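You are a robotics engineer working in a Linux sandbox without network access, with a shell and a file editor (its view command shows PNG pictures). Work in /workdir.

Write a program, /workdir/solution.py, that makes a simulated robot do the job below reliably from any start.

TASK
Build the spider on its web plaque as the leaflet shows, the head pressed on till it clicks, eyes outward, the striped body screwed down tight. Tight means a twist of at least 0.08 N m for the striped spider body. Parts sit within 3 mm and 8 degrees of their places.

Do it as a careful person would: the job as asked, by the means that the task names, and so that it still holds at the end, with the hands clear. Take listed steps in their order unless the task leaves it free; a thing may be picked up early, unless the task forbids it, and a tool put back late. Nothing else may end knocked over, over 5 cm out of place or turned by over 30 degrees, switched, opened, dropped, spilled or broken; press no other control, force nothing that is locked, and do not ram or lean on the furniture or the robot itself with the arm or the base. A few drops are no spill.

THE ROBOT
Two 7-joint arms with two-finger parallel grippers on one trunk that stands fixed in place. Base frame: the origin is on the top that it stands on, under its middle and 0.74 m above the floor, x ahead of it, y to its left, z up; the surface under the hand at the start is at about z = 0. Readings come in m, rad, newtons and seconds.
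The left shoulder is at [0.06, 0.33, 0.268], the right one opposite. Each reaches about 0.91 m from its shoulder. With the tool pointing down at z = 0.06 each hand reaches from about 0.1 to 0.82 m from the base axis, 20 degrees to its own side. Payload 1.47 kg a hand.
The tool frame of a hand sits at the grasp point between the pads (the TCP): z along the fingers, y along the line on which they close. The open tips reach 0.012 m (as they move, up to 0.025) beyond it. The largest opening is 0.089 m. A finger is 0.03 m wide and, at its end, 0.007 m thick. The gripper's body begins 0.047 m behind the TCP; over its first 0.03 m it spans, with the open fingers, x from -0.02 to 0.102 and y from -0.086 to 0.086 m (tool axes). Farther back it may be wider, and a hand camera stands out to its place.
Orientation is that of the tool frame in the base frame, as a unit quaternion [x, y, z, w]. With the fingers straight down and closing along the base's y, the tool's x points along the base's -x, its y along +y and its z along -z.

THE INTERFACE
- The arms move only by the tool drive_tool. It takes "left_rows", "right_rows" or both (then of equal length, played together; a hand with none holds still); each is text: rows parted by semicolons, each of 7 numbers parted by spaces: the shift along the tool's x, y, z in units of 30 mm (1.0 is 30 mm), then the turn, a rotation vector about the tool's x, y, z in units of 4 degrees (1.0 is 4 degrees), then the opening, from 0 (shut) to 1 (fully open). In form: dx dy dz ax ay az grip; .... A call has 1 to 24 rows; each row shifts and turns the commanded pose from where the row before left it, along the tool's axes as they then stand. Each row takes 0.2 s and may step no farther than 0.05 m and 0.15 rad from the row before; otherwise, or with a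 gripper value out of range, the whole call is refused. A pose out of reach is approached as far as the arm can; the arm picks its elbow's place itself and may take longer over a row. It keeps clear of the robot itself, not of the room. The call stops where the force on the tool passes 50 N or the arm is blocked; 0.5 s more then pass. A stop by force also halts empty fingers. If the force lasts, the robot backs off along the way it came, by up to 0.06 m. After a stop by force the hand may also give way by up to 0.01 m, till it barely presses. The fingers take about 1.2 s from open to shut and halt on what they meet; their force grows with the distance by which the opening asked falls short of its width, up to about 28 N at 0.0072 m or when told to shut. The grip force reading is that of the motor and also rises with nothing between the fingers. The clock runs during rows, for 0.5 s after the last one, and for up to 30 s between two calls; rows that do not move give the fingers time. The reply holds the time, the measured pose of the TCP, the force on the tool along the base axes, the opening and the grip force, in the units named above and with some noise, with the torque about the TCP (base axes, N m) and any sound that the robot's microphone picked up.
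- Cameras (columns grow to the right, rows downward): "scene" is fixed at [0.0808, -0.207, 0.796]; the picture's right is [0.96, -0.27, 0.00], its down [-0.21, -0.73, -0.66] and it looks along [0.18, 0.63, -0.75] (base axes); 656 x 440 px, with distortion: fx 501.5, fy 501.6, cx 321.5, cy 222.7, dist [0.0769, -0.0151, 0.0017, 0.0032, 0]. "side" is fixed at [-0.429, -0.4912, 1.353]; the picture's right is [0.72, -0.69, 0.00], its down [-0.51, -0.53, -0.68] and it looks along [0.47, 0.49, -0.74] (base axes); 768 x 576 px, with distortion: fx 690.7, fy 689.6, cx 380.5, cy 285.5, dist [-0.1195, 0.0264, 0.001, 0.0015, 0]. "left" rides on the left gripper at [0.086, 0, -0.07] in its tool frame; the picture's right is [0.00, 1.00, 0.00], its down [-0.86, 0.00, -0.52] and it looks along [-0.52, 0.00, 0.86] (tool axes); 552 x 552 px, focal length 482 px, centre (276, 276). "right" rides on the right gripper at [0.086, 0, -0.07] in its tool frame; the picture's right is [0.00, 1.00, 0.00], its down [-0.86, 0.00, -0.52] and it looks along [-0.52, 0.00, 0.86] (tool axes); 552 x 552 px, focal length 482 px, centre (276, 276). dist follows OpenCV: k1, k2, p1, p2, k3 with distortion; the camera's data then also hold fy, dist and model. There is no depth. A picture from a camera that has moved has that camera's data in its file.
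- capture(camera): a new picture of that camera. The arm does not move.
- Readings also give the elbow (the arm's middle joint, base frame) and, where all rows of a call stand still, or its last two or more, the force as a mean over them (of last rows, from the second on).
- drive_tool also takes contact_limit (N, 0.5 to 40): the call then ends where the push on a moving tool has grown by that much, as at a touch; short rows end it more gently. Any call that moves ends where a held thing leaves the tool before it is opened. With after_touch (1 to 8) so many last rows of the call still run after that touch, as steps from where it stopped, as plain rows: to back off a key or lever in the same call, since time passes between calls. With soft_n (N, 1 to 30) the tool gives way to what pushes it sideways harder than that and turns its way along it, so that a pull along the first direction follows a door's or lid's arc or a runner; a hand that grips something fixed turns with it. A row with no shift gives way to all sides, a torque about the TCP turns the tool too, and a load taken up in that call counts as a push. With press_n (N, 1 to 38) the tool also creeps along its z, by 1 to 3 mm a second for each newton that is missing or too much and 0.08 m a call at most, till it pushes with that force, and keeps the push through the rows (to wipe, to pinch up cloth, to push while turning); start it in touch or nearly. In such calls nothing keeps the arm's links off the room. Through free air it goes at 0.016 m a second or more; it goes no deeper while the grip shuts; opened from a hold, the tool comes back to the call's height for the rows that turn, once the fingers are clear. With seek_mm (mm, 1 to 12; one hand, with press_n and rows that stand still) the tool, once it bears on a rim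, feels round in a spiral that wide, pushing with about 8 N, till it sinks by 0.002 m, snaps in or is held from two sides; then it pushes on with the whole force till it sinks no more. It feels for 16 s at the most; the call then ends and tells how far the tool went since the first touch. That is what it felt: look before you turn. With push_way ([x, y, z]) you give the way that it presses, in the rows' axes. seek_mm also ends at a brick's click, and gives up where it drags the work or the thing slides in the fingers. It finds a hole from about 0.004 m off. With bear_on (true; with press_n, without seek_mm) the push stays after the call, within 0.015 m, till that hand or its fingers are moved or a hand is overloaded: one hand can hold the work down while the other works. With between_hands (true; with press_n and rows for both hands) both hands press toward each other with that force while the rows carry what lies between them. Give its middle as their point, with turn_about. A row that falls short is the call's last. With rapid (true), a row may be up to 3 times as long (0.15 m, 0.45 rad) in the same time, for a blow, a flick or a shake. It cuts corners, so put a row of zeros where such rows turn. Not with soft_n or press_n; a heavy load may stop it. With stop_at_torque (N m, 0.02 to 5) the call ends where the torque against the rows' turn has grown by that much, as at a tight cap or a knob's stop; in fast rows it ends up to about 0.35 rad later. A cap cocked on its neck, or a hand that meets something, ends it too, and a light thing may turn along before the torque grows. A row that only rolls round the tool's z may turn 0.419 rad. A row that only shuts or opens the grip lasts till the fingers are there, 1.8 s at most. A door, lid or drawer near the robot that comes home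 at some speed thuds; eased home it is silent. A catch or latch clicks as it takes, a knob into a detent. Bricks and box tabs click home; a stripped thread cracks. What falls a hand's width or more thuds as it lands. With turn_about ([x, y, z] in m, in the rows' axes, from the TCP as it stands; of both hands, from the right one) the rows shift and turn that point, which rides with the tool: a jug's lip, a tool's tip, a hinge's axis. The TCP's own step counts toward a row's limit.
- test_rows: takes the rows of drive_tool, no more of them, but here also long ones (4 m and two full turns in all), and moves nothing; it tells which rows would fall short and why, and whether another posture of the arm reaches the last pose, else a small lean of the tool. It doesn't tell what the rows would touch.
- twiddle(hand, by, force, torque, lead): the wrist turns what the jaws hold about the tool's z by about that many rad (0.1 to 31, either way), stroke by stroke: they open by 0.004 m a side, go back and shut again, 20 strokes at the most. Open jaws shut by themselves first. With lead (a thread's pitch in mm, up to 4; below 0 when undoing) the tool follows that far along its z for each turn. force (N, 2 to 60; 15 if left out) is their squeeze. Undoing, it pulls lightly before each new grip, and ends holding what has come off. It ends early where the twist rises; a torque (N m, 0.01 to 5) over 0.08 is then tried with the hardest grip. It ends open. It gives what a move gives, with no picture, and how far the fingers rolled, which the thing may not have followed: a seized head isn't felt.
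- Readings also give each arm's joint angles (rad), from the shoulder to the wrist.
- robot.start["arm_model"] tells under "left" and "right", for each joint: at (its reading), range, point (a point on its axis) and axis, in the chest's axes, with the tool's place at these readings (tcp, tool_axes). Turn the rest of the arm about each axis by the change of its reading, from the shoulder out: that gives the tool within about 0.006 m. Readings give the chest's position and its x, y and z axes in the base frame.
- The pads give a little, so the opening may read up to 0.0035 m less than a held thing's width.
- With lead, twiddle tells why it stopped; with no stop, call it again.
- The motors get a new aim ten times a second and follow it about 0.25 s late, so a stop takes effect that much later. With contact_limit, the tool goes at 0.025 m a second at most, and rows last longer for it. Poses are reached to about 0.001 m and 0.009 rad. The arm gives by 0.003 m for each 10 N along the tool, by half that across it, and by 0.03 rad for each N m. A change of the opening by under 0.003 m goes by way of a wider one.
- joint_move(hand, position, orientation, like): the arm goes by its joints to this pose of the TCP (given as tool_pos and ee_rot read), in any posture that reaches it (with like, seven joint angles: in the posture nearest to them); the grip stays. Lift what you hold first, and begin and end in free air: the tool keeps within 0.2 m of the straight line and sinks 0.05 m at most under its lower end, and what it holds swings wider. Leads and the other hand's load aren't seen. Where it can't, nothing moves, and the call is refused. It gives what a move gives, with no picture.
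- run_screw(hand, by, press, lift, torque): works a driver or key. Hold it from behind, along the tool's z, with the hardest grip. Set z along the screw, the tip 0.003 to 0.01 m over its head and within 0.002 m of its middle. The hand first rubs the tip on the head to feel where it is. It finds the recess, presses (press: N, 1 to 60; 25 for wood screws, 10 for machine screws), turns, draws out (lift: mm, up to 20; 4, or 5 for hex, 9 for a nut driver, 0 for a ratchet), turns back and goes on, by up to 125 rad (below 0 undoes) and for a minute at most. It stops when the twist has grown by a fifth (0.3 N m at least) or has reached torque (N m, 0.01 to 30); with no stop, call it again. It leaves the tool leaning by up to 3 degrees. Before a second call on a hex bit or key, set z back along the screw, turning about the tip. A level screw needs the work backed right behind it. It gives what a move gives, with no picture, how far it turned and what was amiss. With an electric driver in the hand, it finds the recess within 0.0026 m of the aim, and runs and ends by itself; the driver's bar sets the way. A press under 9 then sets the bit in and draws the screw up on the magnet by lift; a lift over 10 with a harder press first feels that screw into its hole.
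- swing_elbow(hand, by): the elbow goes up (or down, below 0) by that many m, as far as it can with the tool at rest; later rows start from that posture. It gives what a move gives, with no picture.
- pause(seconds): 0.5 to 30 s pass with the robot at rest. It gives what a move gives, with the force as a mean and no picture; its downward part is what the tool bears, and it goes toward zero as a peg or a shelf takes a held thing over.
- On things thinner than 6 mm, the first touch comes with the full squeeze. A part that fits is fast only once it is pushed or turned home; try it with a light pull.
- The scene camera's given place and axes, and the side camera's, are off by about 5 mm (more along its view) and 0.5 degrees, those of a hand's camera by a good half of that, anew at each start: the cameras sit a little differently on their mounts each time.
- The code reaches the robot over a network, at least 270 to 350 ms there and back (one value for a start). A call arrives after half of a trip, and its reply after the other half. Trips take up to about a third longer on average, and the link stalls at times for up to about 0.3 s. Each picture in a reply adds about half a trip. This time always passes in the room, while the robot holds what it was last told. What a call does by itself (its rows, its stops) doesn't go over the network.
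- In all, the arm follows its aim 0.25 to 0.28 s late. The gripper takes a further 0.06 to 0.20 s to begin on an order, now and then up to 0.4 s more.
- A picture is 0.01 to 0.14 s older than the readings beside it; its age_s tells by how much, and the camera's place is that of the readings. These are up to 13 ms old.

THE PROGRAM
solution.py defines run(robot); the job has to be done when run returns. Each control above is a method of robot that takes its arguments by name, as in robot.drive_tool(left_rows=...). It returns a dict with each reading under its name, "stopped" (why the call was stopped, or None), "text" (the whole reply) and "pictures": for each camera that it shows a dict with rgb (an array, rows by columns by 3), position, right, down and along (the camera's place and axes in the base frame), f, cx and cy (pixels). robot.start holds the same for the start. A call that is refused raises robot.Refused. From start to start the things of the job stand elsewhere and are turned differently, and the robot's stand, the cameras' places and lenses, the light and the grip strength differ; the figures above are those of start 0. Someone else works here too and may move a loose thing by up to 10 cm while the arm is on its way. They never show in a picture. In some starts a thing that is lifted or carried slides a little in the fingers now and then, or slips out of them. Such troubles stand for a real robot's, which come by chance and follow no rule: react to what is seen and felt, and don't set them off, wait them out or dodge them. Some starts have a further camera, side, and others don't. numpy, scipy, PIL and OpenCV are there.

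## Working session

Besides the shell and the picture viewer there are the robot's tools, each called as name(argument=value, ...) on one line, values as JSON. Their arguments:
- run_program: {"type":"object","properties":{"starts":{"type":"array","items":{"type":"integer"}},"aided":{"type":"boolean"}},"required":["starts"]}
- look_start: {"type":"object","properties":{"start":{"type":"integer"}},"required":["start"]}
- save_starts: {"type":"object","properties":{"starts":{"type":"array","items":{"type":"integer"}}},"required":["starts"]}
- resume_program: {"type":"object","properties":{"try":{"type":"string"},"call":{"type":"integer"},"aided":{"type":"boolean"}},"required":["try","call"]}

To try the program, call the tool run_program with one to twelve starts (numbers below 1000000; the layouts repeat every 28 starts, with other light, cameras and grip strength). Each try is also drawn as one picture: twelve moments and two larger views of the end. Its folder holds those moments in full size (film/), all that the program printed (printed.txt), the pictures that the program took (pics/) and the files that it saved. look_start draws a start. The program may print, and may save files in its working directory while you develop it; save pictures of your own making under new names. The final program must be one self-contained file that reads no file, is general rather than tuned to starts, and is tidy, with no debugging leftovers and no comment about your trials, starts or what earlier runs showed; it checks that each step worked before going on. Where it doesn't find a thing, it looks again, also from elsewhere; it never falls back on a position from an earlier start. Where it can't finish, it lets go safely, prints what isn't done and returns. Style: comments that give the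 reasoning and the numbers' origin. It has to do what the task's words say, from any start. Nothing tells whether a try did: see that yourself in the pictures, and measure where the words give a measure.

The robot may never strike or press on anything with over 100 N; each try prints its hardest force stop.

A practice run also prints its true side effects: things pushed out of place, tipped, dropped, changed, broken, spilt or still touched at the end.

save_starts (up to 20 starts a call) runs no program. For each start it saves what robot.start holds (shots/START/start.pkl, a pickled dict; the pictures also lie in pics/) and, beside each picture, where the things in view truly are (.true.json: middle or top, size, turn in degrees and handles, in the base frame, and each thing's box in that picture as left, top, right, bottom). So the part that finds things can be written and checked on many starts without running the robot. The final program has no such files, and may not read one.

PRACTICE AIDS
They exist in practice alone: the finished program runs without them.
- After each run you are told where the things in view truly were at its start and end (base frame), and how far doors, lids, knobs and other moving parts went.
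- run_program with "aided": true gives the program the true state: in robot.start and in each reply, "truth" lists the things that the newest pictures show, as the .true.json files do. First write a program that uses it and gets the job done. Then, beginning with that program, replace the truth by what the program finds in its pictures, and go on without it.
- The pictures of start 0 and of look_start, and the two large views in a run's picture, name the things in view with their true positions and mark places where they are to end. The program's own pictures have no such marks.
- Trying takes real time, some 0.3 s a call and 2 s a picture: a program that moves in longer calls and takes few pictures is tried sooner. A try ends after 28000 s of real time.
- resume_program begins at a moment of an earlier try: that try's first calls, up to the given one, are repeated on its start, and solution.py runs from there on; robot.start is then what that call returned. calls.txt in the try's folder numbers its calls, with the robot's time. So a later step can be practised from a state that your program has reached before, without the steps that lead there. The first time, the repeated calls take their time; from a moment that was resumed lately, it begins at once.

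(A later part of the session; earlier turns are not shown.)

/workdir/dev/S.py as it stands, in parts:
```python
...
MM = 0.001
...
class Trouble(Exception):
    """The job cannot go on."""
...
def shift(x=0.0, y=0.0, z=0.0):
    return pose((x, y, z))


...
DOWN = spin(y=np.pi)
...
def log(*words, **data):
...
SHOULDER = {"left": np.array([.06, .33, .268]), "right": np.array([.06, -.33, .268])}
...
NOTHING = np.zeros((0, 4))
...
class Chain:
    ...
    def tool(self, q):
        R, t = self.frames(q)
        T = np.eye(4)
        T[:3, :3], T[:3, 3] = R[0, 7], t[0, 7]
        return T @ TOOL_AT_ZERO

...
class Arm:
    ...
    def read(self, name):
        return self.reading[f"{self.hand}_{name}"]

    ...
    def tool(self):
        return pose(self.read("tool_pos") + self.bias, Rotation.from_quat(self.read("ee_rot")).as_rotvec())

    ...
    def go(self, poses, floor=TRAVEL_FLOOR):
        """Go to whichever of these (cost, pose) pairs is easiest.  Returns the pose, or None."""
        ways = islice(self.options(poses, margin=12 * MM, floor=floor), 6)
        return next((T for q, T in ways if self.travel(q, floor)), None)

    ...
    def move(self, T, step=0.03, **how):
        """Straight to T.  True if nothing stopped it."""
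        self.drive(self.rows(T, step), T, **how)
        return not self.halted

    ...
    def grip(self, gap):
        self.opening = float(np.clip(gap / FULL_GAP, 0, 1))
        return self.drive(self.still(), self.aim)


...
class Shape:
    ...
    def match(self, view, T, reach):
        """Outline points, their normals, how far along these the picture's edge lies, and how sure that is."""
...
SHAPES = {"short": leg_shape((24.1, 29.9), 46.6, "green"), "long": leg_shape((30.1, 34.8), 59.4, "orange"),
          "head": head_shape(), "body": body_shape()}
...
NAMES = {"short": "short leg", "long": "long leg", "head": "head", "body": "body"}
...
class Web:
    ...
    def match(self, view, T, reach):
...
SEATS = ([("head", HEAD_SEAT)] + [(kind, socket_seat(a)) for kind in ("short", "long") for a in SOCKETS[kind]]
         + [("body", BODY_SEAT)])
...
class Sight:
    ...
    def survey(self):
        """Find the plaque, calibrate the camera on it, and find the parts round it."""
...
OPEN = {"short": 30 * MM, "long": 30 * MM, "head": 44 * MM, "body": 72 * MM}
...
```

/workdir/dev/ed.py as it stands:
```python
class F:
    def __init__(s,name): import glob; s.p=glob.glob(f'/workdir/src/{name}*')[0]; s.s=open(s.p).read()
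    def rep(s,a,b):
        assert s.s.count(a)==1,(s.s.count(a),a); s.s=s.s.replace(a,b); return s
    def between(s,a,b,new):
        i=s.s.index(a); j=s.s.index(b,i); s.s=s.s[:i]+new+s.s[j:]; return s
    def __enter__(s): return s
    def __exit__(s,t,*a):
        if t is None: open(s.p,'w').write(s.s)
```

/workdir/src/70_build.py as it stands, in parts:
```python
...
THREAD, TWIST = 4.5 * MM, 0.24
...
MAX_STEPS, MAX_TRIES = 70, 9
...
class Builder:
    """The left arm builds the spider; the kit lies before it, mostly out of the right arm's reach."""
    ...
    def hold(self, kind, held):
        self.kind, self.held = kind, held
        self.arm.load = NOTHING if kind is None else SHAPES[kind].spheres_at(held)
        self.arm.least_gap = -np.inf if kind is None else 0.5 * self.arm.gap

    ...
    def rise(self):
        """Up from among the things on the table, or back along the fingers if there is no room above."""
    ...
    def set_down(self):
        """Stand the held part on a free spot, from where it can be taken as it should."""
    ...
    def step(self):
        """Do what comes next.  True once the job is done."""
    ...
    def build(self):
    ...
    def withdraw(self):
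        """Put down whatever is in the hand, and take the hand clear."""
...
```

```bash
cd /workdir; cat src/30_fit.py src/40_find.py
```

```text
# ---------------------------------------------------------------------------------------------------------------
# Pictures, and fitting known shapes to them
# ---------------------------------------------------------------------------------------------------------------

class Solid:
    """A convex piece of one colour."""

    def __init__(self, corners, colour):
        self.corners, self.colour = np.asarray(corners, float), colour
        self.planes = np.unique(ConvexHull(self.corners).equations.round(7), axis=0)

    def entry(self, eye, rays):
        """How far along each ray it is met; infinite where it is missed."""
        rate = rays @ self.planes[:, :3].T
        reach = -(self.planes[:, :3] @ eye + self.planes[:, 3]) / np.where(np.abs(rate) < 1e-12, 1e-12, rate)
        enter = np.where(rate < 0, reach, -np.inf).max(1)
        leave = np.where(rate >= 0, reach, np.inf).min(1)
        return np.where((enter < leave) & (enter > 0), enter, np.inf)


def prism(profile, low, high):
    """Corners of an (x, z) profile drawn out along y."""
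    return [(x, y, z) for x, z in profile for y in (low, high)]


def circle(x, y, radius, count=24):
    angles = np.arange(count) * 2 * np.pi / count
    return np.c_[x + radius * np.cos(angles), y + radius * np.sin(angles)]


def lathe(profile, count=36):
    """Corners of a (radius, z) profile turned about z."""
    return np.vstack([np.c_[circle(0, 0, r, count), np.full(count, z)] for r, z in profile])


class View:
    """One picture of a hand camera with its pose."""

    def __init__(self, picture, gap, correction=np.eye(4)):
        self.picture = picture  # log
        self.rgb = cv2.GaussianBlur(picture["rgb"].astype(np.float32), (0, 0), 0.6)
        self.focal, self.size = picture["f"], picture["rgb"].shape[0]
        self.centre = np.array([picture["cx"], picture["cy"]]) - 0.5      # pixel centres lie at whole numbers here
        axes = np.c_[picture["right"], picture["down"], picture["along"]]
        self.given = pose(picture["position"], Rotation.from_matrix(axes).as_rotvec())
        self.tool = self.given @ inverse(CAMERA_MOUNT)
        self.gap = gap
        self.correct(correction)

    def correct(self, correction):
        self.camera = self.given @ correction
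        self.eye = self.camera[:3, 3]
        tip, half = fingertip(self.gap), self.gap / 2
        self.free = np.ones((self.size, self.size), np.uint8)
        for side in (-1, 1):
            finger = [(x, side * (half + y), tip + z) for x in (-.016, .016)
                      for y, z in ((-.0003, .001), (.008, .001), (.014, -.012), (.016, -.05), (-.0003, -.05))]
            corners = self.project(apply(self.tool, finger)).astype(np.int32)
            cv2.fillConvexPoly(self.free, cv2.convexHull(corners), 0)

    def project(self, points, camera=None):
        local = apply(inverse(self.camera if camera is None else camera), points)
        return local[..., :2] / np.maximum(local[..., 2:], 1e-3) * self.focal + self.centre

    def rays(self, pixels):
        flat = (np.asarray(pixels, float) - self.centre) / self.focal
        return np.concatenate([flat, np.ones(flat.shape[:-1] + (1,))], -1) @ self.camera[:3, :3].T

    def on_level(self, pixels, z):
        rays = self.rays(pixels)
        return self.eye + rays * (z - self.eye[2]) / np.minimum(rays[..., 2:], -1e-3)

    def shows(self, pixels, border=4):
        """Whether these pixels lie in the picture and not behind the fingers."""
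        inside = np.all((pixels >= border) & (pixels < self.size - border), -1)
        at = np.clip(pixels, 0, self.size - 1).round().astype(int)
        return inside & (self.free[at[..., 1], at[..., 0]] > 0)

    def sample(self, pixels):
        flat = np.clip(pixels, 0, self.size - 1).reshape(-1, 2)
        values = [ndimage.map_coordinates(self.rgb[..., k], flat.T[::-1], order=1) for k in range(3)]
        return np.stack(values, -1).reshape(pixels.shape[:-1] + (3,))

    def across(self, pixels, normals, offsets):
        """Colours along each normal, averaged over 3 px sideways against the grain."""
        line = pixels[:, None] + offsets[None, :, None] * normals[:, None]
        sideways = (normals[:, ::-1] * [1, -1])[:, None]
        return np.mean([self.sample(line + k * sideways) for k in (-1, 0, 1)], 0)


def likeness(rgb, colour):
    """How much like this colour each pixel is.  Only ratios count, so that shadows and exposure matter little."""
    r, g, b = np.moveaxis(np.log(rgb + 6.0), -1, 0)
    return {"dark": lambda: -(r + g + b) / 3, "white": lambda: (g + b) / 2, "green": lambda: g - (2 * r + b) / 3,
            "orange": lambda: r - (g + b) / 2, "purple": lambda: b - g, "red": lambda: r - g,
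            "grey": lambda: -np.ptp([r, g, b], axis=0)}[colour]()


def best_offsets(score, offsets, reach):
    """For each row, where its peak lies (near ones are preferred) and how high it is."""
    peaks = (score[:, 1:-1] >= score[:, :-2]) & (score[:, 1:-1] > score[:, 2:]) & (np.abs(offsets[1:-1]) <= reach)
    best = (np.where(peaks, score[:, 1:-1], 0) * np.exp(-0.5 * (offsets[1:-1] / reach) ** 2)).argmax(1) + 1
    rows = np.arange(len(score))
    before, at, after = score[rows, best - 1], score[rows, best], score[rows, best + 1]
    fraction = np.clip(0.5 * (before - after) / np.minimum(before - 2 * at + after, -1e-9), -0.5, 0.5)
    return offsets[best] + fraction * (offsets[1] - offsets[0]), np.where(peaks[rows, best - 1], at, 0)


class Shape:
    """A thing made of convex solids.  It is matched by its outline and by the borders between its colours.

    The pivot is where it is held.  The spheres stand for it where clearances are worked out.
    """

    def __init__(self, solids, pivot, spheres=None):
        self.solids, self.pivot, self.spheres = solids, np.asarray(pivot, float), spheres
        self.corners = np.vstack([s.corners for s in solids])

    def spheres_at(self, T):
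        return np.c_[apply(T, self.spheres[:, :3]), self.spheres[:, 3]]

    def first_hit(self, view, T, pixels):
        """Which solid each pixel shows (-1 for none), and how far off."""
        eye, rays = apply(inverse(T), view.eye), view.rays(pixels) @ T[:3, :3]
        entry = np.array([s.entry(eye, rays) for s in self.solids])
        return np.where(np.isfinite(entry.min(0)), entry.argmin(0), -1), entry.min(0)

    def outline(self, view, T, spacing=3.0):
        """Points of the thing that lie on a visible border, the border's outward normals, and the colours within."""
        points, normals, owner = [], [], []
        for k, solid in enumerate(self.solids):
            flat = view.project(apply(T, solid.corners))
            ring = cv2.convexHull(flat.astype(np.float32), returnPoints=False).ravel()
            ring = np.r_[ring, ring[0]]
            sides = np.diff(flat[ring], axis=0)
            run = np.r_[0, np.cumsum(np.linalg.norm(sides, axis=1))]
            at = np.arange(spacing / 2, run[-1], max(spacing, run[-1] / 150))
            points.append(np.stack([np.interp(at, run, c) for c in solid.corners[ring].T], 1))
            normals.append(unit(sides[np.searchsorted(run, at) - 1][:, ::-1] * [1, -1]))
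            owner.append(np.full(len(at), k))
        points, normals, owner = np.vstack(points), np.vstack(normals), np.concatenate(owner)
        pixels = view.project(apply(T, points))
        colours = np.array([s.colour for s in self.solids] + [""])
        within, beyond = (self.first_hit(view, T, pixels + s * normals)[0] for s in (-0.7, 2.0))
        keep = (colours[within] == colours[owner]) & (colours[beyond] != colours[owner])
        keep &= view.shows(pixels) & view.shows(pixels + 2 * normals)
        return points[keep], normals[keep], colours[owner][keep]

    def match(self, view, T, reach):
        """Outline points, their normals, how far along these the picture's edge lies, and how sure that is."""
        points, normals, colours = self.outline(view, T)
        offsets = np.arange(-reach - 3, reach + 3.01, 0.5)
        rgb = view.across(view.project(apply(T, points)), normals, offsets)
        step = np.zeros(rgb.shape[:2])
        for colour in set(colours):       # where a flat dark face mirrors a lamp, it is light grey
            like = np.array([likeness(rgb[colours == colour], c) for c in {"glossy": ("dark", "grey")}.get(colour, [colour])])
            step[colours == colour, 4:-4] = np.max(like[..., :-8] - like[..., 8:], 0)
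        # The steepest change marks the edge; the colours 2 px to either side say whether it can be this thing's.
        slope = np.linalg.norm(ndimage.gaussian_filter1d(rgb, 1.2, axis=1, order=1), axis=2)
        fits = ndimage.maximum_filter1d(np.clip(step / 0.25, 0, 1), 3, axis=1)
        level = ndimage.gaussian_filter1d(rgb.mean(2), 12, axis=1) + 15
        found, strength = best_offsets(slope / level * fits, offsets, reach)
        return points, normals, found, np.clip(strength / 0.06, 0, 1) * (strength > 0.015)


def moved(T, pivot, change):
    """T shifted and turned about a pivot, in its own axes."""
    return T @ shift(*pivot) @ pose(change[:3], change[3:]) @ shift(*-pivot)


def change_between(A, B, pivot):
    D = shift(*-pivot) @ inverse(A) @ B @ shift(*pivot)
    return np.r_[D[:3, 3], turn_of(D)]


def matches(shape, view, T, reach, blockers=()):
    """shape.match without the points that other things hide.  Gives points, normals, target pixels and weights."""
    points, normals, found, weight = shape.match(view, T, reach)
    pixels = view.project(apply(T, points))
    depth = apply(inverse(view.camera) @ T, points)[:, 2]
    keep = np.ones(len(points), bool)
    for other, place in blockers:
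        for s in (-2, 2):
            keep &= other.first_hit(view, place, pixels + s * normals)[1] > depth + 0.03
    return points[keep], normals[keep], (pixels + found[:, None] * normals)[keep], weight[keep]


def agreement(shape, view, T):
    """The share of the outline that fits, with a leg's few cross edges counting as much as its long sides."""
    points, normals, at, weight = matches(shape, view, T, 2)
    fits = (np.abs(np.sum((view.project(apply(T, points)) - at) * normals, 1)) < 1) * np.minimum(2 * weight, 1)
    return float(fits @ np.sum(normals @ np.linalg.inv(normals.T @ normals + np.eye(2)) * normals, 1) / 2)


def fit(shape, views, T, spread, reaches=(6, 4, 2.5, 2), prior=None, blockers=()):
    """Move T till the shape's marks lie on those in the pictures.

    `spread` tells how far the thing is expected to be from `prior`, along and about its own axes.  Returns the pose
    and the share of the marks that were found within a pixel.
    """
    prior = T if prior is None else prior
    for reach in reaches:
        found = [(view,) + matches(shape, view, T, reach, blockers) for view in views]
        weight = np.concatenate([f[4] for f in found])
        if len(weight) < 12:
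            return T, 0.0

        def misses(place):
            return np.concatenate([np.sum((v.project(apply(place, p)) - at) * n, 1) for v, p, n, at, _ in found])

        for _ in range(3):
            miss = misses(T)
            J = np.stack([misses(moved(T, shape.pivot, 1e-5 * e)) - miss for e in np.eye(6)], 1) / 1e-5
            # Neighbouring marks err alike, so each counts as if it were good to 1.5 px only.
            w = weight / (1 + (miss / (0.3 * reach)) ** 2) / 1.5 ** 2
            stiff = 1 / np.square(spread)
            step = np.linalg.solve(J.T @ (J * w[:, None]) + np.diag(stiff),
                                   -J.T @ (w * miss) - stiff * change_between(prior, T, shape.pivot))
            T = moved(T, shape.pivot, step)
    return T, float(np.mean((np.abs(misses(T)) < 1.0) * np.minimum(2 * weight, 1)))


# ---------------------------------------------------------------------------------------------------------------
# Finding things in a picture
# ---------------------------------------------------------------------------------------------------------------

def from_above(view, centre, half, step, z):
    """The level z round this centre as if seen from above: colours, where they are seen, and each cell's place."""
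    ticks = np.arange(-half, half + step / 2, step)
    x, y = np.meshgrid(centre[0] + ticks, centre[1] + ticks)
    places = np.stack([x, y, np.full_like(x, z)], -1)
    pixels = view.project(places)
    return cv2.remap(view.rgb, pixels.astype(np.float32), None, cv2.INTER_LINEAR), view.shows(pixels), places


def table_steps(views, axis, measure):
    """Over the table top in cells of 4 mm: how well the colours 6 mm before and after each cell show a given step."""
    total, count = 0, 0
    for view in views:
        rgb, seen, places = from_above(view, (0.4, 0.3), 0.8, 4 * MM, 0.0)
        before, after = (np.mean([np.roll(rgb, s * k, 1 - axis) for k in (1, 2)], 0) for s in (1, -1))
        seen = ndimage.minimum_filter(seen & (np.linalg.norm(places - view.eye, axis=2) < 0.75), 5)
        total, count = total + np.clip(measure(before, after), 0, 1) * seen, count + seen
    return total / np.maximum(count, 1), count > 0, places


def find_wall(views):
    """The y of the wall at the table's left end, where the wood gives way to something greyer; or None."""
    step, seen, places = table_steps(views, 1, lambda a, b: (likeness(a, "orange") - likeness(b, "orange")) / 0.1)
    on_table = seen & (places[..., 0] > 0) & (places[..., 0] < 0.68) & (places[..., 1] > SHOULDER["left"][1] + 0.1)
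    length = on_table.sum(1)
    score = ndimage.gaussian_filter1d((step * on_table).sum(1) / (length + 10), 1.0)
    return places[score.argmax(), 0, 1] if score.max() > 0.35 else None


def find_leaflets(views):
    """Poses of the leaflets: their lower edges are lines of their width along which the wood gives way to paper."""
    step, seen, places = table_steps(views, 0, lambda a, b: np.minimum(
        (likeness(a, "orange") - likeness(b, "orange")) / 0.15, (likeness(b, "white") - likeness(a, "white")) / 0.25))
    votes = np.where(seen, step - 0.35, 0).astype(np.float32)
    half = round(LEAFLET_WIDTH / 2 / (4 * MM))
    across, along = np.meshgrid(np.arange(-10, 11), np.arange(-half, half + 1))
    turns = np.arange(-8, 8.1, 1) * DEG
    lines = [np.maximum(1 - np.abs(across + along * np.tan(a)), 0).astype(np.float32) for a in turns]
    score = np.array([cv2.filter2D(votes, -1, line, borderType=cv2.BORDER_CONSTANT) for line in lines])
    score *= (places[..., 0] > 0.3) & (places[..., 0] < 0.68)
    found = []
    while score.max() > 12:
        a, j, i = np.unravel_index(score.argmax(), score.shape)
        found.append(upright(*places[j, i], turns[a]))
        score[:, max(j - 2 * half + 8, 0):j + 2 * half - 8] = 0
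    return found


def plaque_direction(view, plaque):
    """The web repeats every 30 degrees.  Of the twelve ways, take the one that has dark sockets and a grey peg."""
    square = np.array([(x, y, HUB_Z - WEB_Z) for x in (-.003, 0, .003) for y in (-.003, 0, .003)])
    sockets = np.vstack([apply(socket_seat(a), square) for a in SOCKETS["short"] + SOCKETS["long"]])
< truncated lines 281-286 >
...ark, "dark").mean() - likeness(top, "dark").mean(), -likeness(grey, "purple").mean()))
    total = np.sum((scores - np.mean(scores, 0)) / (np.std(scores, 0) + 0.01), 1)
    return ways[total.argmax()]


def find_plaque(view, blockers=()):
    """The web's pose, wherever it lies in this view, but for turns by 30 degrees; or None."""
    rgb, seen, places = from_above(view, view.on_level(view.centre, WEB_Z), 0.40, 4 * MM, WEB_Z)
    purple = np.where(seen, np.where(likeness(rgb, "purple") > 0.15, 1, -1), 0).astype(np.float32)
    radius = np.hypot(*np.mgrid[-28:29, -28:29]) * 4 * MM
    disc = ((radius > HUB_RADIUS) & (radius < WEB_RADIUS - 6 * MM)) * 1.0 - (radius > WEB_RADIUS + 4 * MM) * (radius < .112)
    score = cv2.filter2D(purple + seen * 0.5, -1, (disc - 1.0 * (radius < HUB_RADIUS - 6 * MM)).astype(np.float32))
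    best = (None, 0.0)
    for _ in range(3):
        peak = np.unravel_index(score.argmax(), score.shape)
        if score[peak] < 0.25 * np.sum(disc > 0):
            break
        score[np.linalg.norm(places - places[peak], axis=2) < 0.05] = 0
        # Slide and turn the web over the thin bright lines there.
        rgb, seen, _ = from_above(view, places[peak], 0.115, MM, WEB_Z)
        green = np.log(rgb[..., 1] + 8)
        lines = np.minimum(cv2.morphologyEx(green, cv2.MORPH_TOPHAT, np.ones((5, 5))), 0.4) * seen
        lines = cv2.GaussianBlur(lines, (0, 0), 1.3)
        turns = np.arange(0, 30, 1.5) * DEG
        cells = [np.round(apply(spin(z=a), WEB.points)[:, :2] / MM).astype(int) + 115 for a in turns]
        votes = np.array([sum(lines[j - 24:j + 25, i - 24:i + 25] for i, j in c) for c in cells])
        a, j, i = np.unravel_index(votes.argmax(), votes.shape)
        T = upright(*(places[peak][:2] + (np.array([i, j]) - 24) * MM), 0, turns[a])
        T, share = fit(WEB, [view], T, [.004, .004, .006, .01, .01, .05], (6, 4, 2.5), blockers=blockers)
        if share > best[1]:
            best = (T, share)
        if share > 0.7:
            break
    return best[0] if best[1] > 0.55 else None


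def scale_at(view, point):
    """Pixels to the metre at this point."""
    return view.focal / max(apply(inverse(view.camera), point)[2], 0.05)


def beyond_wood(view, colour):
    """How much more of this colour each pixel has than the wood, which fills most of any picture."""
    like, wood = likeness(view.rgb, colour), (likeness(view.rgb, "orange") > 0.2) & (view.free > 0)
    return (like - np.median(like[wood] if wood.any() else like)) * view.free


def colour_spots(view, colour, size, least, most):
    """Pixels in the middle of patches of this colour that are between `least` and `most` times this size across.

    Wood in shadow is more orange than wood in the light, so several thresholds are tried.
    """
    excess, found = cv2.GaussianBlur(beyond_wood(view, colour), (0, 0), 0.7), []
    for threshold in {"orange": (0.27, 0.4, 0.55), "green": (0.2, 0.35)}[colour]:
        mask = ndimage.binary_opening(excess > threshold, np.ones((2, 2))).astype(np.uint8)
        for border in cv2.findContours(mask, cv2.RETR_EXTERNAL, cv2.CHAIN_APPROX_SIMPLE)[0]:
            middle, radius = cv2.minEnclosingCircle(border)
            across = size * scale_at(view, view.on_level(middle, 0.025))
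            area = cv2.contourArea(cv2.convexHull(border))
            if least < 2 * radius / across < most and area > 0.35 * (least * across) ** 2:
                found.append((area / (np.pi * radius ** 2), np.array(middle), across))
    spots = []
    for _, middle, across in sorted(found, key=lambda f: -f[0]):      # the roundest first
        if all(np.linalg.norm(middle - other) > 0.5 * across for other in spots):
            spots.append(middle)
    return spots


def ball_spots(view, kind):
    """Pixels where a ball of this kind's size is darker than what lies just outside its rim, nearly all round."""
    pixels = np.moveaxis(np.mgrid[0:view.size:2, 0:view.size:2], 0, -1)[..., ::-1]
    centres, radius = view.on_level(pixels, SHAPES[kind].pivot[2]), WIDTH[kind] / 2
    sight = unit(centres - view.eye)
    right = unit(np.cross(view.camera[:3, 1], sight))
    down = np.cross(sight, right)
    red = cv2.GaussianBlur(np.log(view.rgb[..., 0] + 6), (0, 0), 0.8)

    def ring(share):
        places = [view.project(centres + x * right + y * down) for x, y in circle(0, 0, share * radius, 14)]
        return np.array([cv2.remap(red, p.astype(np.float32), None, cv2.INTER_LINEAR, borderMode=cv2.BORDER_REPLICATE)
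                         for p in places])

    inner, outer, middle = ring(0.83), ring(1.19), ring(0.43)
    rim = np.sort(np.clip(outer - inner, -0.1, 0.5), 0)[3:].mean(0)        # the eyes may spoil three of the fourteen
    filled = np.clip(np.median(outer, 0) - np.sort(middle, 0)[7], 0, 0.5)
    score = cv2.GaussianBlur(np.minimum(rim, filled), (0, 0), 1.0) * view.shows(pixels)
    score *= np.linalg.norm(centres - view.eye, axis=2) < 0.7
    peaks = np.argwhere((score == ndimage.maximum_filter(score, 15)) & (score > 0.2))
    return [pixels[j, i] for j, i in sorted(peaks, key=lambda p: -score[tuple(p)])[:3]]


def spots_of(kind, view, tumbled=False):
    """Pixels at which the pivot of a part of this kind may be."""
    if kind in SOCKETS:
        return colour_spots(view, SHAPES[kind].solids[-1].colour, 2 * KNEE_RADIUS, 0.7, 2.0)
    stripes = colour_spots(view, "orange", WIDTH[kind], 0.6, 1.4) if kind == "body" else []
    return (ball_spots(view, kind) if tumbled or kind == "head" else []) + stripes       # its underside is all dark


def telltales(kind, view, near):
    """Maps of the picture that are high on this kind's marks, each with its marks' places and weights."""
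    shape, scale = SHAPES[kind], scale_at(view, near)
    r, g, b = np.moveaxis(np.log(view.rgb + 6), -1, 0)
    if kind == "head":                    # the eyes are small, and bluer than both the head and the wood
        width = int(11 * MM * scale) | 1
        white = np.minimum(cv2.morphologyEx(b, cv2.MORPH_TOPHAT, np.ones((width, width))), 0.8)
        white = cv2.morphologyEx(white, cv2.MORPH_OPEN, np.ones((width // 4 | 1,) * 2))    # without the rim's sheen
        red = cv2.dilate(np.clip(2 * (r - g - 0.45), 0, 0.8), np.ones((width // 5 | 1,) * 2))
        eyes = np.vstack([eye.corners[32:48:2] for eye in shape.solids[1:3]])
        pupils = np.array([pupil.corners.mean(0) for pupil in shape.solids[3:]])
        return [(np.maximum(white, red) - 0.25, eyes, np.ones(len(eyes))), (red - 0.2, pupils, np.full(2, 4))]
    if kind == "body":                    # the stripes, less the dark bands between them
        signs = np.repeat([1 if k % 2 else -1 for k in range(len(BODY_BANDS))], 20)
        return [(np.clip(beyond_wood(view, "orange"), -0.3, 0.5), lathe(BODY_BANDS, 20), signs)]
    width = int(16 * MM * scale) | 1      # a bar is narrow, and darker and greyer than its ground
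    dents = cv2.morphologyEx(np.maximum(r, b) + 0.7 * np.abs(r - b), cv2.MORPH_BLACKHAT, np.ones((width, width)))
    places = shape.spheres[np.linalg.norm(shape.spheres[:, :3] - shape.pivot, axis=1) > 10 * MM, :3]
    return [(cv2.GaussianBlur(np.minimum(dents, 0.7), (0, 0), width / 10), places, np.ones(len(places)))]


def likely_poses(kind, views, centres, turns, count):
    """The best few poses, unlike each other, with the pivot at one of these centres and one of these rotations."""
    pivot, score = SHAPES[kind].pivot, 0
    horizon = {"body": 0.15, "head": -0.3}.get(kind, -1)      # the eyes stand out, so they show a little past the rim
    for view in views:
        for look, places, weights in telltales(kind, view, centres[0]):
            arms = (places - pivot) @ turns.transpose(0, 2, 1)
            pixels = view.project(centres[:, None, None] + arms)
            values = ndimage.map_coordinates(look, [pixels[..., 1], pixels[..., 0]], order=1, mode="nearest")
            usable = view.shows(pixels) & (unit(arms) @ unit(view.eye - centres[0]) >= horizon)
            score = score + np.where(usable, values, 0.3 * values[usable].mean() if usable.any() else 0) @ weights
    chosen = []
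    for i in np.argsort(-score.max(0)):
        if len(chosen) < count and all(np.trace(turns[i].T @ T[:3, :3]) < 1 + 2 * np.cos(25 * DEG) for T in chosen):
            T = np.eye(4)
            T[:3, :3], T[:3, 3] = turns[i], centres[score[:, i].argmax()] - turns[i] @ pivot
            chosen.append(T)
    return chosen


def around(centre, reach, step):
    """A level grid of places round a centre."""
    ticks = np.arange(-reach, reach + step / 2, step)
    return centre + np.array([(x, y, 0) for x in ticks for y in ticks])


# How far a standing part may be from a first guess.  A leg may have one end or both on a holder's 4 mm plate.
STANDING = {"short": [.005, .005, .003, .01, .06, .15], "long": [.005, .005, .003, .01, .06, .15],
            "head": [.005, .005, .002, .01, .01, .2], "body": [.005, .005, .002, .01, .01, .001]}
# Rotations to try for a part that has tumbled: the fewer its features, the fewer are needed.
ANY_TURN = {kind: Rotation.random(count, 0).as_matrix()
            for kind, count in (("short", 30000), ("long", 30000), ("head", 8000), ("body", 800))}


def best_fit(kind, views, guesses, spread, blockers):
    """The best of the fits that start from these guesses, and the share of its outline that fits."""
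    scale = scale_at(views[-1], apply(guesses[0], SHAPES[kind].pivot))
    first = float(np.clip((2 if kind == "body" else 3.5) * MM * scale, 4, 12))
    return max((fit(SHAPES[kind], views, T, spread, (first, first * 0.6, 3, 2), blockers=blockers) for T in guesses),
               key=lambda found: found[1])


def rests_flat(kind, T):
    """Whether a part stands, or a leg lies on its side.  One end on a holder's plate makes a leg slope by 5 degrees."""
    return lean(T) < 6.5 * DEG or kind in SOCKETS and abs(T[2, 1]) > np.cos(12 * DEG)


def likeliest(kind, fits):
    """The best of these poses and shares of a loose part; a pose in which it would need a prop has to fit better."""
    return max(fits, key=lambda found: found[1] + 0.15 * rests_flat(kind, found[0]))


def grounded(kind, view, T):
    """T moved along the line of sight onto the table, if it is about there: one picture tells distances poorly."""
    low, ray = apply(T, SHAPES[kind].corners)[:, 2].min(), apply(T, SHAPES[kind].pivot) - view.eye
    return shift(*(-low * ray / ray[2])) @ T if low < 2 * MM else T


def turned_round(kind, T):
    """From above, a leg looks much the same either way round."""
    return moved(T, SHAPES[kind].pivot, [0, 0, 0, 0, 0, np.pi])


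def upside_down(kind, centre):
    return shift(*centre) @ spin(x=np.pi) @ shift(*-SHAPES[kind].pivot)


def fit_resting(kind, view, spot, blockers=(), tumbled=False):
    """The pose of a part that rests on the table with its pivot near this pixel, and the share that fits."""
    pivot, turns = SHAPES[kind].pivot, about(2, np.arange(0, 360, 4) * DEG)
    centre = view.on_level(spot, pivot[2])
    if kind == "body":
        guesses = likely_poses(kind, [view], around(centre, 14 * MM, MM), turns[:1], 1)
    elif kind == "head":
        guesses = likely_poses(kind, [view], around(centre, 7.5 * MM, 1.5 * MM), turns, 2)
        guesses += likely_poses(kind, [view], centre[None], turns, 1)
    else:
        guesses = likely_poses(kind, [view], around(centre, 2 * MM, 2 * MM), turns, 1)
        guesses.append(turned_round(kind, guesses[0]))
    fits = [best_fit(kind, [view], [T], STANDING[kind], blockers) for T in guesses]
    if likeliest(kind, fits)[1] < 0.7 and kind in SOCKETS:
        for side in (-1, 1):
            guesses = likely_poses(kind, [view], around(view.on_level(spot, KNEE_WIDTH / 2), 2 * MM, 2 * MM),
                                   turns @ spin(x=side * np.pi / 2)[:3, :3], 1)
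            fits.append(best_fit(kind, [view], guesses, [.005, .002, .005, .06, .15, .06], blockers))
    if likeliest(kind, fits)[1] < 0.8 and kind not in SOCKETS and tumbled:
        centre = view.on_level(spot, {"body": 23, "head": 14}[kind] * MM)      # a ball's middle is higher on its side
        guesses = likely_poses(kind, [view], around(centre, 3 * MM, 3 * MM), ANY_TURN[kind], 3)
        guesses.append(upside_down(kind, centre))
        fits.append(best_fit(kind, [view], guesses, [.003] * 3 + [.3] * 3, blockers))
    T, share = likeliest(kind, fits)
    return grounded(kind, view, T), share


def fit_anyhow(kind, views, spots, blockers=()):
    """Poses of a part that lies in any way, from its pivot's pixels in several views, and the shares that fit."""
    across = [np.eye(3) - np.outer(ray, ray) for ray in (unit(v.rays(spot)) for v, spot in zip(views, spots))]
    centre = np.linalg.lstsq(np.vstack(across), np.concatenate([A @ v.eye for A, v in zip(across, views)]), rcond=None)[0]
    steps = {"body": (-4, 0, 4), "head": (-2.5, 0, 2.5)}.get(kind, (0,))
    centres = centre + np.array(list(product(steps, repeat=3))) * MM
    guesses = likely_poses(kind, views, centres, ANY_TURN[kind], 5) + [upside_down(kind, centre)] * (kind == "body")
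    return [best_fit(kind, views, [T], [.005] * 3 + [.3] * 3, blockers) for T in guesses]


def fit_held(kind, view, held):
    """The pose of the part in the fingers, which were last known to hold it so, and how well the picture agrees."""
    shape, centre = SHAPES[kind], shift(*apply(held, SHAPES[kind].pivot))

    def slid(x=0.0, z=0.0, roll=0.0, pitch=0.0):
        return view.tool @ centre @ shift(x, 0, z) @ spin(roll, pitch) @ inverse(centre) @ held

    def attempt(guess, spread, reaches):
        T = fit(shape, [view], guess, spread, reaches)[0]
        return T, agreement(shape, view, T)

    # A ball turns in the fingers as they shut.  From behind, though, the head shows next to nothing of how it leans.
    leeway = 0.1 if kind == "body" or kind == "head" and held[0, 0] > 0 else 0.03
    best = attempt(slid(), [.002, .001, .002, .02, leeway, .1 if kind == "head" else .02], (9, 6, 4, 2.5, 2))
    if best[1] > 0.75:
        return best
    # It has slid.  With the pads flat on its sides, a leg can only move and turn between them.
    flat = kind in SOCKETS and abs(held[1, 1]) > 0.9 and min(abs(view.gap - w) for w in (KNEE_WIDTH, BAR_WIDTH)) < 1.3 * MM
    spread = [.004, .001, .004, .02, .2, .02] if flat else [.004] * 3 + [.15] * 3
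    rolls = (0,) if flat or kind not in SOCKETS else (0, -0.35, 0.35)
    others = [attempt(slid(*way), spread, (12, 7, 3, 2)) for way in product((-.004, .004), (0, .005), rolls, (-0.3, 0, 0.3))]
    others += [attempt(slid(pitch=pitch), spread, (24, 12, 6, 3, 2)) for pitch in (-0.15, 0, 0.15)]
    if kind == "head":
        guesses = likely_poses(kind, [view], (view.tool @ centre)[None, :3, 3], ANY_TURN[kind], 3)
        others += [attempt(T, spread, (6, 3, 2)) for T in guesses]
    return max([best] + [(T, share - 0.1) for T, share in others], key=lambda found: found[1])
```

```bash
cd /workdir && grep -h "heard" runs/03[135]_*/log.txt | grep -o "heard: [a-z ,]*" | sort | uniq -c; grep -h " tighten " runs/03[135]_*/log.txt | awk '{print $3}' | sort -n | tail -5
cd dev && python3 - <<'E'
from ed import F
with F('70') as f:
    f.rep("""        arm, sight, kind, shape = self.arm, self.sight, part.kind, SHAPES[part.kind]
        if len(part.failed)""", """        arm, sight, kind = self.arm, self.sight, part.kind
        if len(part.failed)""")
    f.rep("        arm, kind, shape = self.arm, part.kind, SHAPES[part.kind]\n", "        arm, kind = self.arm, part.kind\n")
    f.rep("        cost, _, grasp = next(p for p in poses if p[1] is T)\n", "        grasp = next(p[2] for p in poses if p[1] is T)\n")
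    f.rep('"cost", cost, "slant"', '"slant"')
    f.rep("""        self.clicked = self.legs_checked = self.tight = False
""", """        self.tight = 0.0                          # the twist that the body has been felt to bear
        self.surveyed = self.clicked = self.legs_checked = False
""")
    f.rep("""reads the full twist twice.  True if it does.
""", """reads the full twist twice.  Gives that twist, or 0.
""")
    f.rep("""            if readings[-2] >= TWIST and readings[-1] > 0.7 * TWIST:
                return True
        return False
""", """            if readings[-2] >= TWIST and readings[-1] > 0.7 * TWIST:
                return min(readings[-2:])
        return 0.0
""")
    f.rep("""        if self.lost is not None:
            near, self.lost""", """        if not self.surveyed:
            self.idle.go([(0, shift(0.3, SHOULDER["right"][1], 0.36) @ DOWN)])      # aside, before its own shoulder
            self.arm.grip(OPEN["short"])
            sight.survey()
            self.surveyed = True
        elif self.lost is not None:
            near, self.lost""")
    f.between("    def build(self):", "    def withdraw(self):", '''    def build(self):
        for _ in range(MAX_STEPS):
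            try:
                self.rise()
                if self.step():
                    return
            except Slipped:
                log("SLIPPED", self.kind, self.arm.tool[:3, 3])
                print(f"The {NAMES[self.kind]} slipped out of the fingers; looking for it.")
                self.lost = self.arm.tool[:3, 3]
                self.sight.tumbled.add(self.kind)
                self.hold(None, None)
            except (Setback, self.arm.robot.Refused) as why:
                log("SETBACK", why)
                print(f"Trying again, as {why}.")
        raise Trouble("too much went wrong")

''')
    i = f.s.index("    def withdraw(self):")
    f.s = f.s[:i] + '''    def withdraw(self):
        """Put down whatever is in the hand, and take the hand clear."""
        arm = self.arm
        if self.kind is not None:
            with suppress(Setback, arm.robot.Refused):
                self.rise()
                self.set_down()
        holding = self.kind is not None and arm.gap >= arm.least_gap
        self.hold(None, None)
        if holding:                       # no free spot is within reach, so it is lowered where it is
            arm.move(shift(z=-arm.tool[2, 3]) @ arm.tool, step=5 * MM, contact_limit=2)
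        if arm.opening == 0:
            arm.grip(arm.gap + 0.012)
        self.rise()


def run(robot):
    builder = Builder(robot)
    try:
        builder.build()
        print(f"The spider is built.  Its body bore a twist of {builder.tight:.2f} N m.")
    except Exception as why:              # whatever the cause, the hand has to let go safely
        missing = [NAMES[kind] for i, (kind, _) in enumerate(SEATS) if i not in builder.sight.seated]
        print(f"Not done: {why}.  Not in place: {', '.join(missing) or 'nothing'}.",
              "The body is tight." if builder.tight else "The body is not screwed tight.")
        import traceback; log(traceback.format_exc())  # log
    builder.withdraw()
'''
with F('20') as f:
    f.rep("        self.load = NOTHING      # what", "        self.load = NOTHING               # what")
E
cd /workdir && cat > dev/final.py <<'E'
"""Builds the log-free program into the file named (default final.py) and lints it."""
import ast, glob, re, sys
text = "".join(open(p).read() for p in sorted(glob.glob('/workdir/src/*.py')) if '01_log' not in p)
lines = [l for l in text.split("\n") if not re.match(r"\s*log\(", l) and not l.endswith("# log")]
text = "\n".join(lines)
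out = sys.argv[1] if len(sys.argv) > 1 else '/workdir/final.py'
open(out, 'w').write(text)
tree = ast.parse(text)
loads = {n.id for n in ast.walk(tree) if isinstance(n, ast.Name) and isinstance(n.ctx, ast.Load)}
attrs = {n.attr for n in ast.walk(tree) if isinstance(n, ast.Attribute) and isinstance(n.ctx, ast.Load)}
import builtins
defined = set(dir(builtins))
for n in ast.walk(tree):
    if isinstance(n, ast.Name) and isinstance(n.ctx, ast.Store): defined.add(n.id)
    if isinstance(n, (ast.FunctionDef, ast.ClassDef)): defined.add(n.name)
    if isinstance(n, ast.arg): defined.add(n.arg)
    if isinstance(n, ast.alias): defined.add(n.asname or n.name)
    if isinstance(n, ast.ExceptHandler) and n.name: defined.add(n.name)
print("undefined:", loads - defined)
for n in tree.body:
    names = [n.name] if isinstance(n, (ast.FunctionDef, ast.ClassDef)) else [a.asname or a.name for a in n.names] if isinstance(n, (ast.Import, ast.ImportFrom)) else [m.id for m in ast.walk(n) if isinstance(m, ast.Name) and isinstance(m.ctx, ast.Store)]
    for name in names:
        if name not in loads and name not in ("run", "_"): print("unused global", name)
for n in ast.walk(tree):
    if isinstance(n, ast.ClassDef):
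        for m in n.body:
            if isinstance(m, ast.FunctionDef) and m.name not in attrs and not m.name.startswith("__"): print("unused method", m.name)
    if isinstance(n, ast.Attribute) and isinstance(n.ctx, ast.Store) and n.attr not in attrs: print("unused attr", n.attr)
    if isinstance(n, ast.FunctionDef):
        st = {m.id for m in ast.walk(n) if isinstance(m, ast.Name) and isinstance(m.ctx, ast.Store)} | {a.arg for a in n.args.args}
        ld = {m.id for m in ast.walk(n) if isinstance(m, ast.Name) and isinstance(m.ctx, ast.Load)}
        if st - ld - {"_", "self"}: print("unused in", n.name, st - ld - {"_"})
for i, l in enumerate(lines, 1):
    if len(l) > 120: print(i, len(l), l)
print(len(lines), "lines")
E
python3 dev/final.py
```

```text
     23 heard: snap 
      1 heard: thud
      6 heard: thud 
0.576
0.589
0.595
0.611
0.696
undefined: set()
unused global SOCKET_SIDE
152 123         out += [beads((0, s * .016, -.13), (0, s * .016, -.13), .036), beads((0, s * .022, -.1), (0, s * .022, -.1), .033),
158 123                     beads((x * .8, s * (gap / 2 + .006), tip - .015), (x * .8, s * (gap / 2 + .006), tip - .028), .007, 2)]
201 124         table = np.vstack([self.links, np.c_[apply(TOOL_AT_ZERO, in_hand[:, :3]), in_hand[:, 3], np.full(len(in_hand), 7)]])
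298 121         """For each posture, the spheres' least distance from a level floor and from the rest, which is known to 5 mm."""
414 122         """Whether the straight way in joint space is clear.  Near the way's two ends the hand may be closer to things."""
502 121         """Bring the tool to where this posture has it.  False if there is no clear way or the robot does not take it."""
776 126             like = np.array([likeness(rgb[colours == colour], c) for c in {"glossy": ("dark", "grey")}.get(colour, [colour])])
943 123         found, _ = best_offsets(np.maximum(bulge, 0) * (ndimage.maximum_filter1d(ridge, 5, axis=1) > 0.08), offsets, reach)
1034 125     between = np.vstack([apply(socket_seat(a), square * [1, .4, 1]) for a in (-20, 0, 20, 60, 96, 132, 180, -132, -96, -60)])
1049 124     disc = ((radius > HUB_RADIUS) & (radius < WEB_RADIUS - 6 * MM)) * 1.0 - (radius > WEB_RADIUS + 4 * MM) * (radius < .112)
1256 122     centre = np.linalg.lstsq(np.vstack(across), np.concatenate([A @ v.eye for A, v in zip(across, views)]), rcond=None)[0]
1280 123     flat = kind in SOCKETS and abs(held[1, 1]) > 0.9 and min(abs(view.gap - w) for w in (KNEE_WIDTH, BAR_WIDTH)) < 1.3 * MM
1283 125     others = [attempt(slid(*way), spread, (12, 7, 3, 2)) for way in product((-.004, .004), (0, .005), rolls, (-0.3, 0, 0.3))]
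1379 122         for a, t, farther in product(np.arange(12) * 30 * DEG + sum(azimuths[:1]), (-15, 0, 15, 31, 42), (0, 0.06, 0.14)):
1399 121                        prior=upright(*self.plaque[:2, 3], 0, heading(self.plaque)), blockers=self.mounted() + list(held))
1405 121         """Find the plaque afresh, and give a view of all of it.  `held` is the shape and pose of what is in the hand."""
1434 125                 if miss < 0.4 and np.abs(correction[:2, 3]).max() < 0.01 and np.linalg.norm(turn_of(correction)) < 1.5 * DEG:
1457 123                          < (0.03 if other is SHAPES["body"] else 0.016 if kind == "head" else 0.009) for other, T in known]
1459 125                 if any(taken) or not on_table or self.room.hides(view.eye, place) or np.linalg.norm(place - view.eye) > 0.65:
1488 122             if all(np.linalg.norm(part.centre - p.centre) > 0.4 * (WIDTH[part.kind] + WIDTH[p.kind]) for p in self.loose):
1513 127                 covered = view.shows(view.project(cells + (0, 0, 0.02)), 35) & ~self.room.hides(view.eye, cells + (0, 0, 0.02))
1626 121         for roll, yaw, extra in dict.fromkeys((s * roll, s * yaw, extra) for roll, yaw, extra in askew for s in (-1, 1)):
1663 126         tool = shift(*apply(T, shape.pivot)) @ spin(z=yaw * DEG) @ spin(y=pitch * DEG) @ shift(off * MM, 0, RISE[kind]) @ DOWN
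1665 123         out.append(Grasp(5 + abs(off) / 7, np.ptp(across), inverse(T) @ tool @ shift(y=(across.min() + across.max()) / 2)))
1788 134         return [(0, self.sight.plaque @ seat @ spin(z=a * DEG) @ inverse(held)) for a in range(0, 360, 30 if kind == "body" else 360)]
1791 121         """The arm's strain at this seat with its wrist bent forward and backward; infinite where it cannot get there."""
1873 137         seen, share = best_fit(kind, [view], [part.T], STANDING[kind] if lean(part.T) < 0.3 else [.002] * 3 + [.05] * 3, sight.mounted())
1892 123         self.hold(kind, shift(*(inverse(arm.tool) @ T)[:3, 3] * [1, 0, 1]) @ inverse(grasp.held))      # the pads centre it
1901 125         room = np.minimum(ndimage.distance_transform_edt(ndimage.binary_closing(sight.bare)) * 0.005, 0.06)[::3, ::3].ravel()
1906 132         cramped = np.maximum.reduce([0.27 - reach, reach - 0.55, 0.085 - self.room.free(cells), 0.2 - np.linalg.norm(cells, axis=1),
1969 122         """Bring the held part just over its seat, going by where the camera sees both.  Gives the tool's pose at home."""
2106 122         """Turn the hand, which is round the body, about the stud; then rest for some rows.  True if it ran to its end."""
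2310 lines
```

```bash
cd /workdir && for r in runs/03[35]_*; do echo $(basename $r) $(grep -h " tighten " $r/log.txt | awk '{printf "%.2f ", $3}'); done; for r in runs/0[23]*; do grep -h " tighten " $r/log.txt 2>/dev/null | awk '{print $3}' | sort -n | tail -1; done | sort -n | tr '\n' ' '; grep -l -i crack runs/*/log.txt | head
```

```text
033_start140 0.34 0.38
033_start142 0.14 0.13 0.14 0.11 0.61 0.51
033_start147 0.13 0.13 0.16 0.19 0.54 0.52
033_start153 0.15 0.14 0.15 0.13 0.12 0.56 0.55
033_start155 0.12 0.14 0.46 0.43
033_start158 0.09 0.15 0.12 0.24 0.23
033_start161 0.15 0.09 0.17 0.15 0.58 0.53
033_start163
035_start168 0.13 0.15 0.16 0.12 0.50 0.41
035_start169 0.16 0.14 0.70 0.59
035_start171 0.11 0.11 0.12 0.35 0.32
035_start173 0.14 0.15 0.13 0.12 0.12 0.44 0.41
0.215 0.241 0.249 0.267 0.277 0.295 0.321 0.323 0.331 0.341 0.342 0.347 0.35 0.376 0.392 0.397 0.398 0.398 0.438 0.44 0.45 0.462 0.467 0.47 0.477 0.482 0.487 0.499 0.51 0.511 0.518 0.52 0.54 0.543 0.552 0.558 0.576 0.576 0.586 0.589 0.611 0.611 0.618 0.696 0.761 
```

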